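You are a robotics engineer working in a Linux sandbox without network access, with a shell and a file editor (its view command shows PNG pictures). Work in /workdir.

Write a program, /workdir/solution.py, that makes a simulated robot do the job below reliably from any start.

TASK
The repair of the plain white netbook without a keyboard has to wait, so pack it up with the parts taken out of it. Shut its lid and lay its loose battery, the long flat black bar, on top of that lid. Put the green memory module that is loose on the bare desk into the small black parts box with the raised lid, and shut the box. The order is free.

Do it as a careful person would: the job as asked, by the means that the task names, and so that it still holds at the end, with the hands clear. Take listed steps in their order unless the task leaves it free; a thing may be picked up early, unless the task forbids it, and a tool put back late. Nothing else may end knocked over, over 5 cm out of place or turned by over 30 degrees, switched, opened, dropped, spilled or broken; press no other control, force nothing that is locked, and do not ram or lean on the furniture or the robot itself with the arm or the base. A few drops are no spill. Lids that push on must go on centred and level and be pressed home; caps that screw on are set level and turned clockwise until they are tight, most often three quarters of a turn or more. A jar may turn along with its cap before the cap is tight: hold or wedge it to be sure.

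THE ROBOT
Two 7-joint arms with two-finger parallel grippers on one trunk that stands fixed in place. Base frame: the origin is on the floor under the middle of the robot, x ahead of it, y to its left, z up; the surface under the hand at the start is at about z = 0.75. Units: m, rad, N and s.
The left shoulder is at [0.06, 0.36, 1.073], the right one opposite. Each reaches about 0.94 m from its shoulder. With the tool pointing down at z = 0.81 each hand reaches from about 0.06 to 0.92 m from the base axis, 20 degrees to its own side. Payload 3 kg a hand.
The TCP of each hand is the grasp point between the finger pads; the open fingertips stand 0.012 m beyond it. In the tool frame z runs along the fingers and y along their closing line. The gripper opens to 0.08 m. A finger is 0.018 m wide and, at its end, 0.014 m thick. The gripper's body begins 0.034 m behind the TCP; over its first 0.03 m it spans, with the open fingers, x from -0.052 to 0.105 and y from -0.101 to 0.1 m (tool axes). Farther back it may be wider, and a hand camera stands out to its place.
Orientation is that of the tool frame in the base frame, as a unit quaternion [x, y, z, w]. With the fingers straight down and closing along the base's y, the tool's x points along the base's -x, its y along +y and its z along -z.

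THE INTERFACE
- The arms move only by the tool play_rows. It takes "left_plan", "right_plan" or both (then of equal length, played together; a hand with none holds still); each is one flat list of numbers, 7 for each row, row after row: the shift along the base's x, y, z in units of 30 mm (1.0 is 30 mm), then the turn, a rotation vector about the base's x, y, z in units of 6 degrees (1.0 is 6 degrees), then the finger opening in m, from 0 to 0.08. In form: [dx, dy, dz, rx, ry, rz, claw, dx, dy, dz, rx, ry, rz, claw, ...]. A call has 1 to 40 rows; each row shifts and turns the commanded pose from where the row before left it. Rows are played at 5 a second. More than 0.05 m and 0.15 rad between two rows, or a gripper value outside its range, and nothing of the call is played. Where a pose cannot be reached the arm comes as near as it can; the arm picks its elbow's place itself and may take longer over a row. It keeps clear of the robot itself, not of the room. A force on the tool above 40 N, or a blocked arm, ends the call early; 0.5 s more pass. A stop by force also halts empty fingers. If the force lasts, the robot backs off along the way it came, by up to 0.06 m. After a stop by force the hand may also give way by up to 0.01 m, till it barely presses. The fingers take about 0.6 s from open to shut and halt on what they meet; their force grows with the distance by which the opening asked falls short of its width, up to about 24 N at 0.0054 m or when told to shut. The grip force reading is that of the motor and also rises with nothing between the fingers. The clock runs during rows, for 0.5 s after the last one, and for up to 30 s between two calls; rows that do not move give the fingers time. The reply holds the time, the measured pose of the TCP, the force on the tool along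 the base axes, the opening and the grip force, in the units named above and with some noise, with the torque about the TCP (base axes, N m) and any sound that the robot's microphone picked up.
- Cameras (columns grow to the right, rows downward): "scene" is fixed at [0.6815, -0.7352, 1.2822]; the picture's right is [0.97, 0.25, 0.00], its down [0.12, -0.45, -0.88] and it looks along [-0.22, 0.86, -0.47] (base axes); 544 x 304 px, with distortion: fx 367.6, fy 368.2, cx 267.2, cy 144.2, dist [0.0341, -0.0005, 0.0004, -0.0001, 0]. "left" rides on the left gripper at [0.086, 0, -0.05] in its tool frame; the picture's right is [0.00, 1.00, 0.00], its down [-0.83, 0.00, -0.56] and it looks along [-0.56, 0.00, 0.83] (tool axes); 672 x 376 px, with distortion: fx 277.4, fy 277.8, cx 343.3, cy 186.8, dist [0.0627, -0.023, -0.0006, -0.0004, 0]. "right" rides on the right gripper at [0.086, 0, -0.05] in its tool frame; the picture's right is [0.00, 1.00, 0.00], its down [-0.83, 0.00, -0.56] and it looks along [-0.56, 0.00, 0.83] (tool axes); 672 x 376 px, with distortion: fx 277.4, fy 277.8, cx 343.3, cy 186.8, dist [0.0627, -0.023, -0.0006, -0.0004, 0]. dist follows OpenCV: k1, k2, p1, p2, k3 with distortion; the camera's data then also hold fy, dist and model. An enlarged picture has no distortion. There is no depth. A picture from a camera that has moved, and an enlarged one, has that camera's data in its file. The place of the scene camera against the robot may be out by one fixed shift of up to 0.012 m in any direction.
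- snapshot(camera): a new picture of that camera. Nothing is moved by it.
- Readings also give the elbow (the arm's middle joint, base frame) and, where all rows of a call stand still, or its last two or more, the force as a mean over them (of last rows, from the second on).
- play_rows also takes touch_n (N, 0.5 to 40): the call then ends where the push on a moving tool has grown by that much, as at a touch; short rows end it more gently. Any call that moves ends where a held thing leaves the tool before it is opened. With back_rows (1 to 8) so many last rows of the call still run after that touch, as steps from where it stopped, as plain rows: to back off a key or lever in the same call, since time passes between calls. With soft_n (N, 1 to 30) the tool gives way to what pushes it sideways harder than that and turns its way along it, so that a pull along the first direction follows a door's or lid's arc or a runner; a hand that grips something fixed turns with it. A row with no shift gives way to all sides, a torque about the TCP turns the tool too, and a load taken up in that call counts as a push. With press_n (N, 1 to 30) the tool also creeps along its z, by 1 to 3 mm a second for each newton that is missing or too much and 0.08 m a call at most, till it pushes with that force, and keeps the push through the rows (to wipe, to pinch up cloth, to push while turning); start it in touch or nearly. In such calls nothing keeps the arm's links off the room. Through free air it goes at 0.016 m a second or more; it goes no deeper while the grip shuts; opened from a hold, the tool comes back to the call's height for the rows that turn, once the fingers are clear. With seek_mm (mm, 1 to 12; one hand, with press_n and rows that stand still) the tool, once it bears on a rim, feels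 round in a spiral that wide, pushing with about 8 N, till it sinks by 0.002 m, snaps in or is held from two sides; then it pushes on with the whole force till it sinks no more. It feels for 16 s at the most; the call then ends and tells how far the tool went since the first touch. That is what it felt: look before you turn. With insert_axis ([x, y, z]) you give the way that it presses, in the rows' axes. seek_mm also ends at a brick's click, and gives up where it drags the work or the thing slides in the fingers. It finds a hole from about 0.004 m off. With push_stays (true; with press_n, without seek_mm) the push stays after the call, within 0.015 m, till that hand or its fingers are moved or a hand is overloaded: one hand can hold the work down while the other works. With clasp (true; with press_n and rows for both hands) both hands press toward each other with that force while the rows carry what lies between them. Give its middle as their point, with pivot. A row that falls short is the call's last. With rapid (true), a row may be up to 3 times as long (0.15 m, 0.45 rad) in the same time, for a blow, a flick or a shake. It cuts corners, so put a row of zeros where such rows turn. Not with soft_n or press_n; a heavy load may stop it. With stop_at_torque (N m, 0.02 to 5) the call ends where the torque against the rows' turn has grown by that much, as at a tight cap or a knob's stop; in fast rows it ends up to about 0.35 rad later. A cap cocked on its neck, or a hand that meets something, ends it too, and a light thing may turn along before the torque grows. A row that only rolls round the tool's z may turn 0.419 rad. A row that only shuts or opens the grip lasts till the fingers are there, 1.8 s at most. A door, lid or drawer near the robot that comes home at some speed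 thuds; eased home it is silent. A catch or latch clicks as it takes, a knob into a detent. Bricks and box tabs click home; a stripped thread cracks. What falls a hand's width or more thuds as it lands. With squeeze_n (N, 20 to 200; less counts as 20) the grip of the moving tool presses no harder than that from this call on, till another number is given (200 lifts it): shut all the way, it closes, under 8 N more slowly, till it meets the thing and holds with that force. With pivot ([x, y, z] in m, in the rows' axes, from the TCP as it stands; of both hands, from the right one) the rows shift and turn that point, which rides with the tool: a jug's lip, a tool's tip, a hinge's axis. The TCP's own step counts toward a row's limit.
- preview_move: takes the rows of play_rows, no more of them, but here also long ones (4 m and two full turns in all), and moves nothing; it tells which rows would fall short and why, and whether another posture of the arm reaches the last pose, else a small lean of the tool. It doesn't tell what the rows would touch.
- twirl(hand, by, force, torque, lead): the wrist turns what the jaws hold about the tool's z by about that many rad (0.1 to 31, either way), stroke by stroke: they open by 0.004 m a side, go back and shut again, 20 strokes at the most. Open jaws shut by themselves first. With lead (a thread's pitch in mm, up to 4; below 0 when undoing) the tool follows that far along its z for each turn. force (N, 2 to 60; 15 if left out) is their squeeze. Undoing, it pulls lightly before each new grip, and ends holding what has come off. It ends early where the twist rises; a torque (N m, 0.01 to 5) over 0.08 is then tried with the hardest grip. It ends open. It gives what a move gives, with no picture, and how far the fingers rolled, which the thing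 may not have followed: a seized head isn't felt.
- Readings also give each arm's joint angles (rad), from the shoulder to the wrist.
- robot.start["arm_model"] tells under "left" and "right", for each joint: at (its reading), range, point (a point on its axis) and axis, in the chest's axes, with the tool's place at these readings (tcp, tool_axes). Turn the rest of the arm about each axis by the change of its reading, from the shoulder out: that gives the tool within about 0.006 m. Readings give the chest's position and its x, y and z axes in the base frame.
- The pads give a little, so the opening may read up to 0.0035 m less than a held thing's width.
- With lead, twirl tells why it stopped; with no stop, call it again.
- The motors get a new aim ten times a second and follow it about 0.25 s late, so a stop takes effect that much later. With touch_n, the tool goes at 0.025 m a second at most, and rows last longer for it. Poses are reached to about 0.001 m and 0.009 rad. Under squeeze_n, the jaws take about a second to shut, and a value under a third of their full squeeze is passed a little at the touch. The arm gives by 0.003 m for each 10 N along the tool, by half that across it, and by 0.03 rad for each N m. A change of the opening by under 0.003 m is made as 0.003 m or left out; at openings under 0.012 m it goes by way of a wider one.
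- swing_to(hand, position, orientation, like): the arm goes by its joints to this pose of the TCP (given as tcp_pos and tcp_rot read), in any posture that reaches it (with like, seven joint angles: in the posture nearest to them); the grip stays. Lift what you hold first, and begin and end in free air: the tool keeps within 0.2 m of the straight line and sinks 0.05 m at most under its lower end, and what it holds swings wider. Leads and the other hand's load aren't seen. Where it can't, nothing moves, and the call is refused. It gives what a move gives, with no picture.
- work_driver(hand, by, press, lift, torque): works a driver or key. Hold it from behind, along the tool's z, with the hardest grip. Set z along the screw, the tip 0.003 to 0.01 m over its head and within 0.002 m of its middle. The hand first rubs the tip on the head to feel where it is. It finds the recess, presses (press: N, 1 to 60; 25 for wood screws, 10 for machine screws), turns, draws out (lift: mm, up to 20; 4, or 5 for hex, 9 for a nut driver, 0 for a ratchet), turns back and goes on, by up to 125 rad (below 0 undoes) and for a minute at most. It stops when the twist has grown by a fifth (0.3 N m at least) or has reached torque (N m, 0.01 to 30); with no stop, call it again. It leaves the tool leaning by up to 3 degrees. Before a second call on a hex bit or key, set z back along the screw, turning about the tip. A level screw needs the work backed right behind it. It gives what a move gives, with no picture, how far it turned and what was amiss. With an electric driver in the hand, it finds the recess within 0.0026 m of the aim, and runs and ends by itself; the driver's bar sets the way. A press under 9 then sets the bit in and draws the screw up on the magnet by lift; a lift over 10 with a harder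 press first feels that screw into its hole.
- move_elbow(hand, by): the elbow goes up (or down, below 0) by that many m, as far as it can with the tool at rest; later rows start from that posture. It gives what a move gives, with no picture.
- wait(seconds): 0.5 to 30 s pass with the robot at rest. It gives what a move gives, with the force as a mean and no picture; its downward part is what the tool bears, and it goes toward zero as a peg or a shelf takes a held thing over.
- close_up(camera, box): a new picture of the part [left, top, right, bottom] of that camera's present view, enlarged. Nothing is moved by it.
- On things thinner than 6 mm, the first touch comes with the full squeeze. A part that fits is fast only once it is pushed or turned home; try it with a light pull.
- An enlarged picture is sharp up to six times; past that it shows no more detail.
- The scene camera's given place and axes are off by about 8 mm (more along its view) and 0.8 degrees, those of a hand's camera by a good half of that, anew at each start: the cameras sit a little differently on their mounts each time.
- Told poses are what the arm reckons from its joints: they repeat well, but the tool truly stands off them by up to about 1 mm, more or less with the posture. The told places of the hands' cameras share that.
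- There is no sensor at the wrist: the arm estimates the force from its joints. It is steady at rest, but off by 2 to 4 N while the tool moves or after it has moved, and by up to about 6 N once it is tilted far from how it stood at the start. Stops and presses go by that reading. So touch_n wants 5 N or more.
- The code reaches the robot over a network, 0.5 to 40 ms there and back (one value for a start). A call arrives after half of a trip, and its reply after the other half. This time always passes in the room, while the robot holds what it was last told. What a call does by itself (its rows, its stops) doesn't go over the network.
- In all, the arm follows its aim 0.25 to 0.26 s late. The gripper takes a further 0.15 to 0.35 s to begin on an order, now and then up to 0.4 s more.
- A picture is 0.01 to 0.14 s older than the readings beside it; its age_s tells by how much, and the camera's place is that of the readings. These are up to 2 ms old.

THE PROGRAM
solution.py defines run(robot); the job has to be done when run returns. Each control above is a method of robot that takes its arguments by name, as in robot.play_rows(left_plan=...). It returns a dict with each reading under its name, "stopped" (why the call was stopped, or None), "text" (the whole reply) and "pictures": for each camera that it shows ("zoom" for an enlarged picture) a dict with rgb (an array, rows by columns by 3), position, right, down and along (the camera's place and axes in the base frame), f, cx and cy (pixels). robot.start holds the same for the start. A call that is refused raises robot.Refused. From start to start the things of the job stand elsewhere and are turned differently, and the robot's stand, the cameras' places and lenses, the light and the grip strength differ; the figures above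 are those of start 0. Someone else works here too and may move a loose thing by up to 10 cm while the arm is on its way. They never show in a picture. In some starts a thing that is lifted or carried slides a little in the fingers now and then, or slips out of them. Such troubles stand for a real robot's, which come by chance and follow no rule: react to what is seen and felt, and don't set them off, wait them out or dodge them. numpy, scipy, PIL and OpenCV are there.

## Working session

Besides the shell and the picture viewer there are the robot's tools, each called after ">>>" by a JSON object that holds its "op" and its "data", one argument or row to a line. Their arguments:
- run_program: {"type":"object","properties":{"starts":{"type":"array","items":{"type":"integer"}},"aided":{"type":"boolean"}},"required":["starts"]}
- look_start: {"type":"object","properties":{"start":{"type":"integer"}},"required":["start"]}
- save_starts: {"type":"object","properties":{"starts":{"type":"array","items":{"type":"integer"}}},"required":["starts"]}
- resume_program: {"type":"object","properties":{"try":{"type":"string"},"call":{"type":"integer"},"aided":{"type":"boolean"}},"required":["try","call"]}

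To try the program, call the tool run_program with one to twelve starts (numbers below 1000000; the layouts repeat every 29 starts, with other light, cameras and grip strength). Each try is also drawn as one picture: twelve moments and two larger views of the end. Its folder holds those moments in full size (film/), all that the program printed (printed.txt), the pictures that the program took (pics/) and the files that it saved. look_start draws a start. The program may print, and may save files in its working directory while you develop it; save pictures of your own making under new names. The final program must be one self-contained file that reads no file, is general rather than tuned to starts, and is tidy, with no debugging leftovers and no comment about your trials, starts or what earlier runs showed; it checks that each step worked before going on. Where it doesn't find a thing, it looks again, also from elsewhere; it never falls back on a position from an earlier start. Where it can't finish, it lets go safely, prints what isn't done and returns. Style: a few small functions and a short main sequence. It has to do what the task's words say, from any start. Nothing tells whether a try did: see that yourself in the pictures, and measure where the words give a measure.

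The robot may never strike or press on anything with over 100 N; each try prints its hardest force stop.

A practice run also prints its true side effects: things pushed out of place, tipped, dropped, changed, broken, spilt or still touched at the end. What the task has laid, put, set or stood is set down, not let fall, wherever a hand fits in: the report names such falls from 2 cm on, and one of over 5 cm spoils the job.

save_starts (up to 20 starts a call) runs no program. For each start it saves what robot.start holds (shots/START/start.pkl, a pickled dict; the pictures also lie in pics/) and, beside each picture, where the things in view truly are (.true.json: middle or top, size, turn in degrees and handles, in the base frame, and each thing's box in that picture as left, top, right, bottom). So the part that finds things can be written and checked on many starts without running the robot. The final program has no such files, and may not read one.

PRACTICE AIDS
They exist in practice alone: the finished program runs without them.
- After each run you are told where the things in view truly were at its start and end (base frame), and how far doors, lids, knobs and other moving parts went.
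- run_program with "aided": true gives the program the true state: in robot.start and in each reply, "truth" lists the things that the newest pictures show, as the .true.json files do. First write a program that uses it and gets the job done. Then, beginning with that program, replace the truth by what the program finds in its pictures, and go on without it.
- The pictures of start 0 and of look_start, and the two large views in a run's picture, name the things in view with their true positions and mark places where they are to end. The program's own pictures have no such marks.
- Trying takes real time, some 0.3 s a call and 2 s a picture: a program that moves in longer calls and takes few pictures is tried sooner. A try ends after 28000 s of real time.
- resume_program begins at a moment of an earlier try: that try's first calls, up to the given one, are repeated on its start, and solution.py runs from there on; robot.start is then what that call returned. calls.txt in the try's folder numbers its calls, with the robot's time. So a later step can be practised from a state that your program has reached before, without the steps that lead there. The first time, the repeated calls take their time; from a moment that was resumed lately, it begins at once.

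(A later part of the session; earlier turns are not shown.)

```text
truly, parts that move: plain netbook lid turns from 0 (shut) to 115 (open) degrees: 134.3 at the start, -0 to 134.3 on the way, -0 at the end; parts box lid turns from 0 (shut) to 105 (open) degrees: 100 at the start, -0 to 100.1 on the way, -0 at the end; volume dial turns from 0 (shut) to 240 (open) degrees: 60 at the start, 60 to 60 on the way, 60 at the end; disc lid turns from 0 (shut) to 80 (open) degrees: -0 at the start, -0 to -0 on the way, -0 at the end; tuning dial turns from 0 (shut) to 240 (open) degrees: 60 at the start, 60 to 60 on the way, 60 at the end; mode switch slides from 0 (shut) to 18 (open) mm: 0 at the start, 0 to 0 on the way, 0 at the end; play button slides from 0 (shut) to 2 (open) mm: -0 at the start, -0 to -0 on the way, -0 at the end; stickered netbook lid turns from 0 (shut) to 115 (open) degrees: -0 at the start, -0 to -0 on the way, -0 at the end

start 725: the program ran to its end; ended at 534 s after 167 calls; force stops 0; side effects: none; picture: runs/051_start725/film.png
truly, at the start (base frame, m): plain netbook lid middle [0.448, 0.272, 0.843], turned to 134.3 degrees (shut 0.0, open 115.0); netbook battery middle [0.55, -0.225, 0.759], turned 0.0 degrees; plain netbook middle [0.32, 0.202, 0.761], turned -61.0 degrees; memory module middle [0.34, -0.15, 0.752], turned -90.0 degrees; parts box middle [0.734, -0.015, 0.765], turned 65.0 degrees; parts box lid middle [0.674, 0.013, 0.835], turned to 100.0 degrees (shut 0.0, open 105.0); stickered netbook lid middle [0.498, -0.032, 0.782], turned to -0.0 degrees (shut 0.0, open 115.0); disc lid middle [0.689, 0.232, 0.865], turned to -0.0 degrees (shut 0.0, open 80.0); volume dial middle [0.678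, 0.322, 0.869], turned to 60.0 degrees (shut 0.0, open 240.0); tuning dial middle [0.678, 0.142, 0.869], turned to 60.0 degrees (shut 0.0, open 240.0); stickered netbook top cover middle [0.493, -0.033, 0.765], turned -80.0 degrees; stickered netbook middle [0.505, -0.031, 0.762], turned -80.0 degrees; mode switch middle [0.705, 0.329, 0.866], slid to 0.0 (shut 0.0, open 0.018); play button middle [0.706, 0.144, 0.863], slid to -0.0 (shut 0.0, open 0.002); cross bit middle [0.58, -0.265, 0.758], turned -90.0 degrees; screw tin middle [0.393, -0.286, 0.764], turned -90.0 degrees
truly, at the end (base frame, m): plain netbook lid middle [0.318, 0.201, 0.783], turned to -0.0 degrees (shut 0.0, open 115.0); netbook battery middle [0.315, 0.202, 0.797], turned -41.0 degrees; plain netbook middle [0.319, 0.201, 0.761], turned -61.0 degrees; memory module middle [0.736, -0.016, 0.759], turned 155.0 degrees; parts box middle [0.735, -0.018, 0.765], turned 65.0 degrees; parts box lid middle [0.735, -0.018, 0.783], turned to -0.0 degrees (shut 0.0, open 105.0); toothbrush middle [0.392, -0.533, 0.756], turned 21.0 degrees; dusting brush middle [0.368, -0.481, 0.756], turned 23.0 degrees; long flat screwdriver middle [0.434, -0.566, 0.763], turned 30.0 degrees; charging plug middle [0.586, -0.46, 0.756], turned 8.0 degrees; screw tin middle [0.393, -0.286, 0.764], turned -90.0 degrees; volume dial middle [0.678, 0.322, 0.869], turned to 60.0 degrees (shut 0.0, open 240.0); precision screwdriver middle [0.58, -0.334, 0.761], turned -90.0 degrees; voltage dial middle [0.723, -0.472, 0.842], turned to 0.0 degrees (shut 0.0, open 240.0); spare netbook keyboard middle [0.335, -0.78, 0.752], turned -86.0 degrees; mode switch middle [0.705, 0.329, 0.866], slid to 0.0 (shut 0.0, open 0.018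)
truly, parts that move: plain netbook lid turns from 0 (shut) to 115 (open) degrees: 134.3 at the start, -0 to 134.3 on the way, -0 at the end; parts box lid turns from 0 (shut) to 105 (open) degrees: 100 at the start, -0 to 100.1 on the way, -0 at the end; stickered netbook lid turns from 0 (shut) to 115 (open) degrees: -0 at the start, -0 to -0 on the way, -0 at the end; disc lid turns from 0 (shut) to 80 (open) degrees: -0 at the start, -0 to -0 on the way, -0 at the end; volume dial turns from 0 (shut) to 240 (open) degrees: 60 at the start, 60 to 60 on the way, 60 at the end; tuning dial turns from 0 (shut) to 240 (open) degrees: 60 at the start, 60 to 60 on the way, 60 at the end; mode switch slides from 0 (shut) to 18 (open) mm: 0 at the start, 0 to 0 on the way, 0 at the end; play button slides from 0 (shut) to 2 (open) mm: -0 at the start, -0 to -0 on the way, -0 at the end
Setback: the memory module is not in the fingers

start 726: the program ran to its end; ended at 440 s after 137 calls; force stops 0; side effects: none; picture: runs/051_start726/film.png
truly, at the start (base frame, m): plain netbook lid middle [0.448, 0.322, 0.843], turned to 134.3 degrees (shut 0.0, open 115.0); netbook battery middle [0.55, -0.175, 0.759], turned 0.0 degrees; plain netbook middle [0.32, 0.252, 0.761], turned -61.0 degrees; memory module middle [0.34, -0.1, 0.752], turned -90.0 degrees; parts box middle [0.811, 0.061, 0.768], turned 3.0 degrees; parts box lid middle [0.804, 0.127, 0.838], turned to 100.0 degrees (shut 0.0, open 105.0); volume dial middle [0.678, 0.372, 0.869], turned to 60.0 degrees (shut 0.0, open 240.0); disc lid middle [0.689, 0.282, 0.865], turned to -0.0 degrees (shut 0.0, open 80.0); mode switch middle [0.705, 0.379, 0.866], slid to 0.0 (shut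 0.0, open 0.018); tuning dial middle [0.678, 0.192, 0.869], turned to 60.0 degrees (shut 0.0, open 240.0); play button middle [0.706, 0.194, 0.863], slid to -0.0 (shut 0.0, open 0.002); carrying handle middle [0.754, 0.282, 0.85], turned to -0.0 degrees (shut 0.0, open 90.0); cd radio middle [0.682, 0.282, 0.806], turned -90.0 degrees; stickered netbook right touchpad button middle [0.409, -0.018, 0.775], slid to -0.0 (shut 0.0, open 0.001); stickered netbook left touchpad button middle [0.402, 0.021, 0.775], slid to -0.0 (shut 0.0, open 0.001); plain netbook top cover middle [0.315, 0.249, 0.765], turned -61.0 degrees
truly, at the end (base frame, m): plain netbook lid middle [0.318, 0.25, 0.783], turned to -0.0 degrees (shut 0.0, open 115.0); netbook battery middle [0.315, 0.25, 0.797], turned 98.0 degrees; plain netbook middle [0.318, 0.25, 0.761], turned -62.0 degrees; memory module middle [0.818, 0.059, 0.764], turned 78.0 degrees; parts box middle [0.809, 0.059, 0.768], turned 3.0 degrees; parts box lid middle [0.808, 0.058, 0.786], turned to -0.0 degrees (shut 0.0, open 105.0); toothbrush middle [0.392, -0.483, 0.756], turned 21.0 degrees; long flat screwdriver middle [0.434, -0.516, 0.763], turned 30.0 degrees; dusting brush middle [0.368, -0.431, 0.756], turned 23.0 degrees; volume dial middle [0.678, 0.372, 0.869], turned to 60.0 degrees (shut 0.0, open 240.0); spare netbook keyboard middle [0.335, -0.73, 0.752], turned -86.0 degrees; charging plug middle [0.586, -0.41, 0.756], turned 8.0 degrees; carton flap middle [0.581, -0.792, 0.848], turned to -0.0 degrees (shut 0.0, open 120.0); mode switch middle [0.705, 0.379, 0.866], slid to 0.0 (shut 0.0, open 0.018); plain netbook top cover middle [0.314, 0.248, 0.765], turned -62.0 degrees; voltage dial middle [0.723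, -0.421, 0.842], turned to 0.0 degrees (shut 0.0, open 240.0)
truly, parts that move: plain netbook lid turns from 0 (shut) to 115 (open) degrees: 134.3 at the start, -0 to 134.3 on the way, -0 at the end; parts box lid turns from 0 (shut) to 105 (open) degrees: 100 at the start, -0 to 100.2 on the way, -0 at the end; volume dial turns from 0 (shut) to 240 (open) degrees: 60 at the start, 60 to 60 on the way, 60 at the end; disc lid turns from 0 (shut) to 80 (open) degrees: -0 at the start, -0 to -0 on the way, -0 at the end; mode switch slides from 0 (shut) to 18 (open) mm: 0 at the start, 0 to 0 on the way, 0 at the end; tuning dial turns from 0 (shut) to 240 (open) degrees: 60 at the start, 60 to 60 on the way, 60 at the end; play button slides from 0 (shut) to 2 (open) mm: -0 at the start, -0 to -0 on the way, -0 at the end; carrying handle turns from 0 (shut) to 90 (open) degrees: -0 at the start, -0 to -0 on the way, -0 at the end
```

View /workdir/runs/051_start718/film.png

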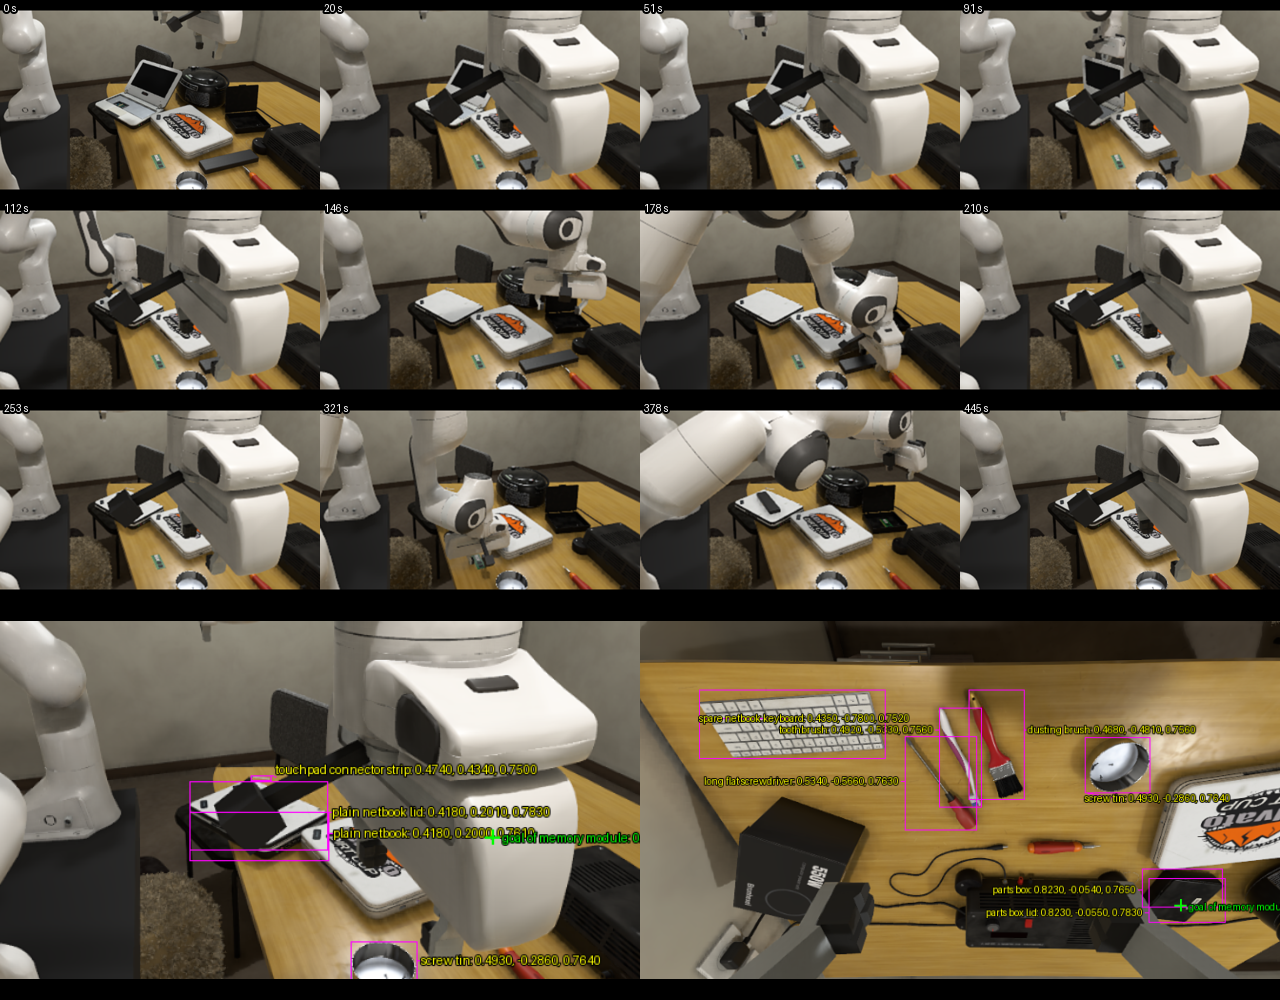

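View /workdir/runs/051_start715/film.png

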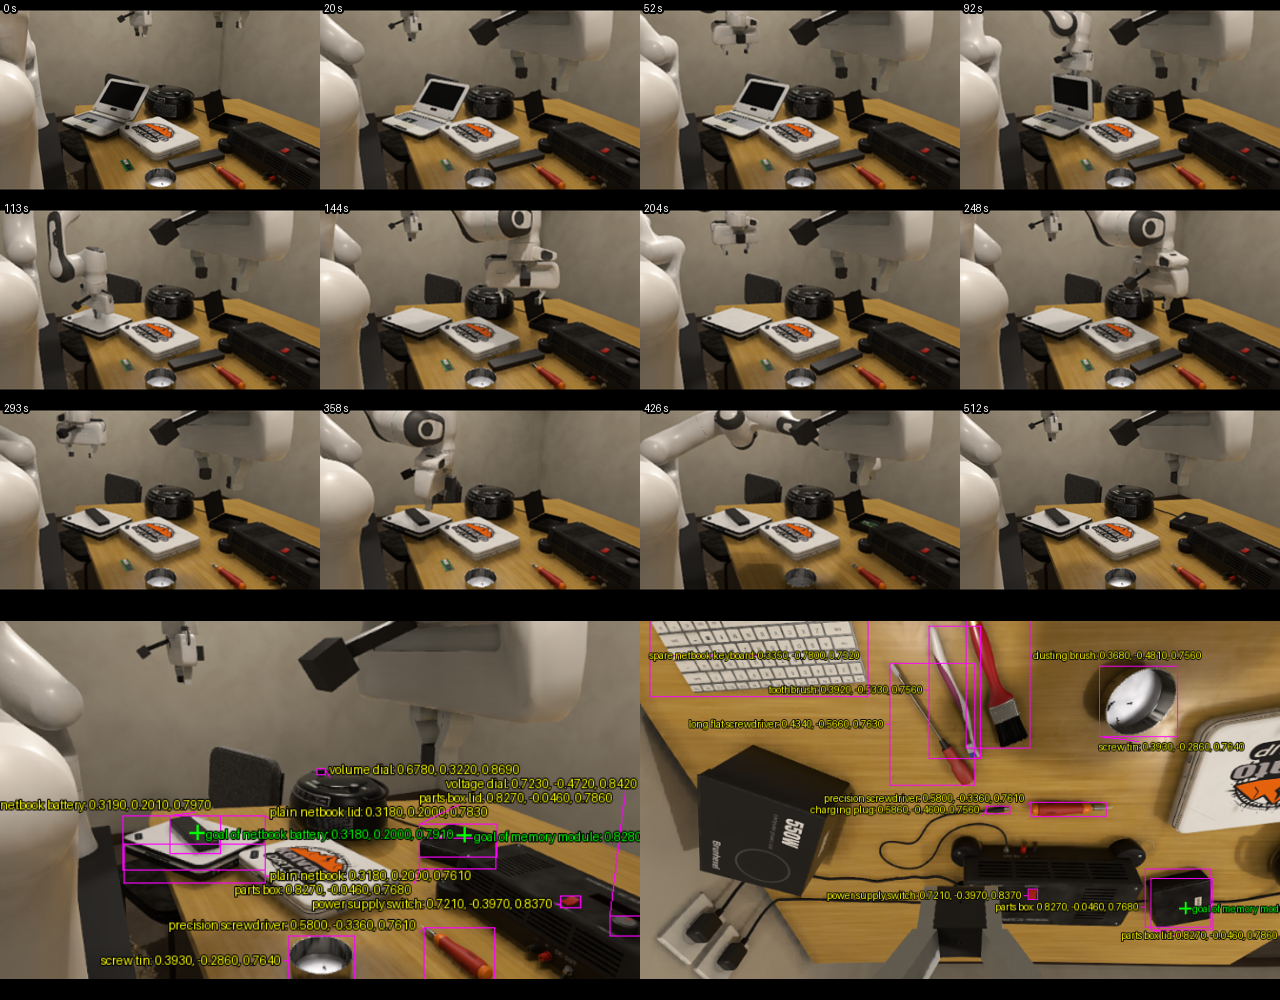

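```bash
cd /workdir/runs; ls 051_start718/pics | grep png | tr '\n' ' '; cat ../dev/mont.py
```

```text
000_left.png 000_right.png 000_scene.png 005_left.png 007_left.png 010_left.png 015_right.png 018_right.png 020_right.png 025_left.png 028_left.png 030_left.png 049_left.png 052_left.png 054_left.png 059_right.png 062_right.png 064_right.png 088_left.png 090_left.png 093_left.png 096_left.png 098_left.png 100_left.png 105_right.png 107_right.png 109_right.png 112_right.png 114_right.png 116_right.png 138_left.png 140_left.png 143_left.png 147_right.png 149_right.png 152_right.png import sys,cv2,numpy as np,os
def mont(files,out,cols=2,w=672,h=380,gamma=1.0):
    ims=[]
    for f in files:
        im=cv2.imread(f) if isinstance(f,str) else f
        s=min(w/im.shape[1],h/im.shape[0]); im=cv2.resize(im,None,fx=s,fy=s,interpolation=cv2.INTER_AREA if s<1 else cv2.INTER_CUBIC)
        if gamma!=1: im=(255*(im/255.)**gamma).astype(np.uint8)
        c=np.zeros((h,w,3),np.uint8); c[:im.shape[0],:im.shape[1]]=im[:h,:w]
        if isinstance(f,str): cv2.putText(c,os.path.basename(f)[:-4],(3,14),0,0.5,(0,255,255),1)
        ims.append(c)
    while len(ims)%cols: ims.append(np.zeros((h,w,3),np.uint8))
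    cv2.imwrite(out,np.vstack([np.hstack(ims[i:i+cols]) for i in range(0,len(ims),cols)]))
if __name__=='__main__':
    mont(sys.argv[3:],sys.argv[1],int(sys.argv[2]),gamma=float(os.environ.get('G',1)),w=int(os.environ.get('W',672)),h=int(os.environ.get('H',380)))
```

```bash
cd /workdir/runs/051_start718/pics; python3 /workdir/dev/mont.py /workdir/view/m718.png 2 088_left.png 090_left.png 093_left.png ../film/10_378s.png; cat /workdir/dev/picfit.py | head -40; ls ../film
```

```text
import json,glob,sys,cv2,numpy as np
from sol import *
np.set_printoptions(precision=3,suppress=True,linewidth=200)
def view(run,n):
    f=glob.glob(f'/workdir/runs/{run}/pics/{n:03d}_*.png')[0]; p=json.load(open(f[:-3]+'json')); p['rgb']=cv2.imread(f)[...,::-1].copy()
    cam=f.split('_')[-1][:-4]; v=View(cam,p); v.rgb=p['rgb']; v.lens=(np.array([[p['f'],0,p['cx']],[0,p['fy'],p['cy']],[0,0,1]]),np.array(p['dist'],float))
    # hand pose from camera
    Rc=np.array([[0,1,0],[-0.83,0,-0.56],[-0.56,0,0.83]]).T
    Rt=v.axes@np.linalg.inv(Rc); tcp=v.eye-Rt@np.array([0.086,0,-0.05]); A=Rt*(-1,1,-1)
    return v.without([f@A.T+tcp for f in fingers(0.08)],24)
def draw(v,things):
    im=cv2.undistort(v.rgb,*v.lens)[...,::-1].copy(); im=np.uint8(255*(im/255.)**0.6)
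    for t,c in zip(things,[(0,0,255),(255,0,0),(255,0,255)]):
        for k in t.corners(): cv2.polylines(im,[cv2.convexHull(np.int32(v.project(k)))],True,c,1)
    return im
if __name__=='__main__':
    from mont import mont
    run=sys.argv[1]; ims=[]
    for ring in sys.argv[4:]:
        vs=[view(run,int(n)) for n in ring.split(',')]
        spot=np.array([float(sys.argv[2]),float(sys.argv[3])])
        res=[]
        for kind in (BOX,BOX._replace(angles=(0,0.5,1))):
            fits=sorted([fit(vs,kind,g) for g in guesses(vs,kind,spot,0.13)],key=lambda f:-f.evidence)
            for f in fits[:4]: print(ring,kind.angles,round(f.evidence),f.thing.pose,np.degrees(f.thing.pose[[3,6]]))
            res.append(find(vs,kind,spot,0.13).thing)
        ims+=[draw(v,res) for v in vs]
    mont(ims,'/tmp/c.png',3,448,252)
00_0s.png
01_20s.png
02_51s.png
03_91s.png
04_112s.png
05_146s.png
06_178s.png
07_210s.png
08_253s.png
09_321s.png
10_378s.png
11_445s.png
```

View /workdir/view/m718.png

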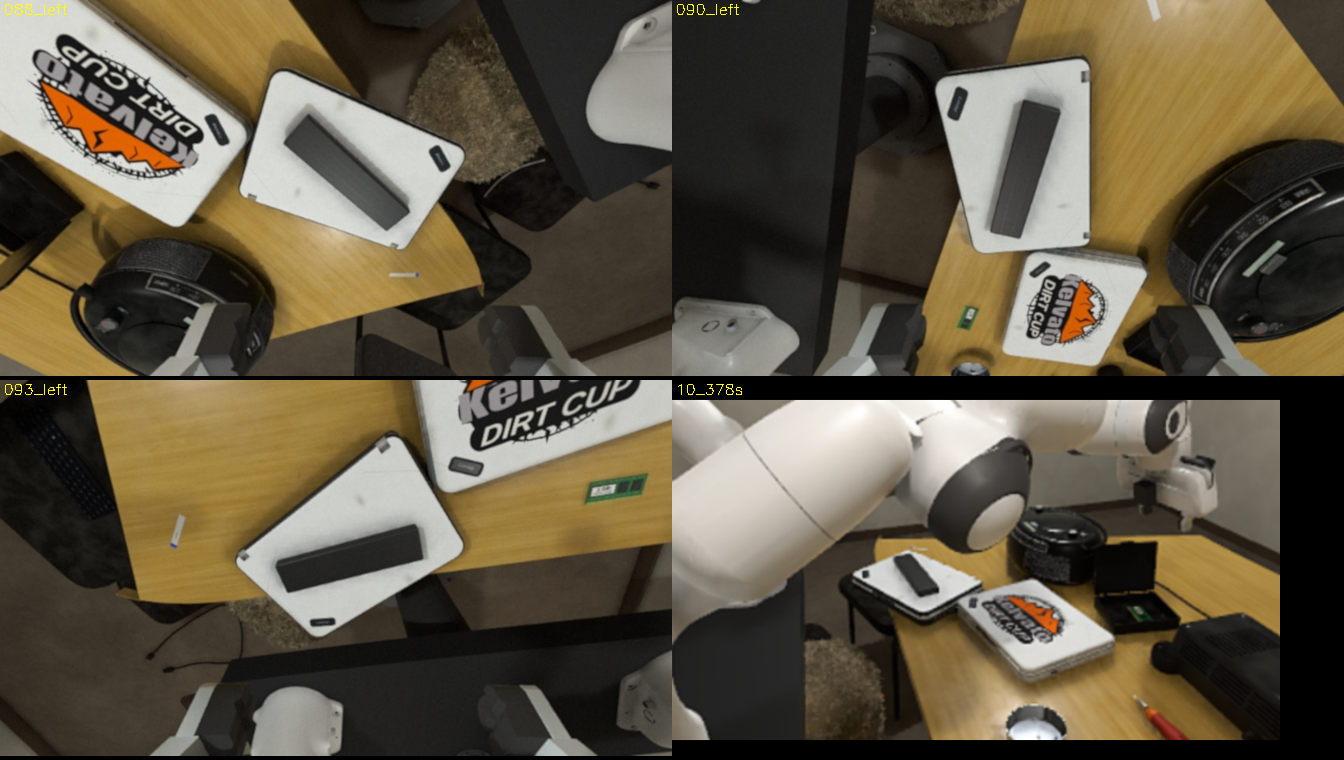

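```bash
cd /workdir; cmp solution.py runs/051_start726/solution.py && cmp solution.py runs/048_start703/solution.py && echo identical; grep -n "open(\|pickle\|truth\|sleep" solution.py; grep -H . runs/048_start*/printed.txt runs/051_start*/printed.txt | cut -c1-130
```

```text
identical
runs/048_start703/printed.txt:Setback: the memory module is not in the fingers
runs/048_start706/printed.txt:Setback: the battery is not in the fingers
runs/048_start708/printed.txt:Setback: the memory module is not in the fingers
runs/048_start714/printed.txt:Setback: a finger came down on something near the battery
runs/048_start714/printed.txt:Setback: the left hand lost what it held
runs/051_start715/printed.txt:Setback: the left hand lost what it held
runs/051_start715/printed.txt:Setback: the right hand lost what it held
runs/051_start715/printed.txt:The memory module has slipped into its place, where no hand gets at it.
runs/051_start716/printed.txt:Setback: the left hand lost what it held
runs/051_start719/printed.txt:Setback: the memory module is not in the fingers
runs/051_start725/printed.txt:Setback: the memory module is not in the fingers
```

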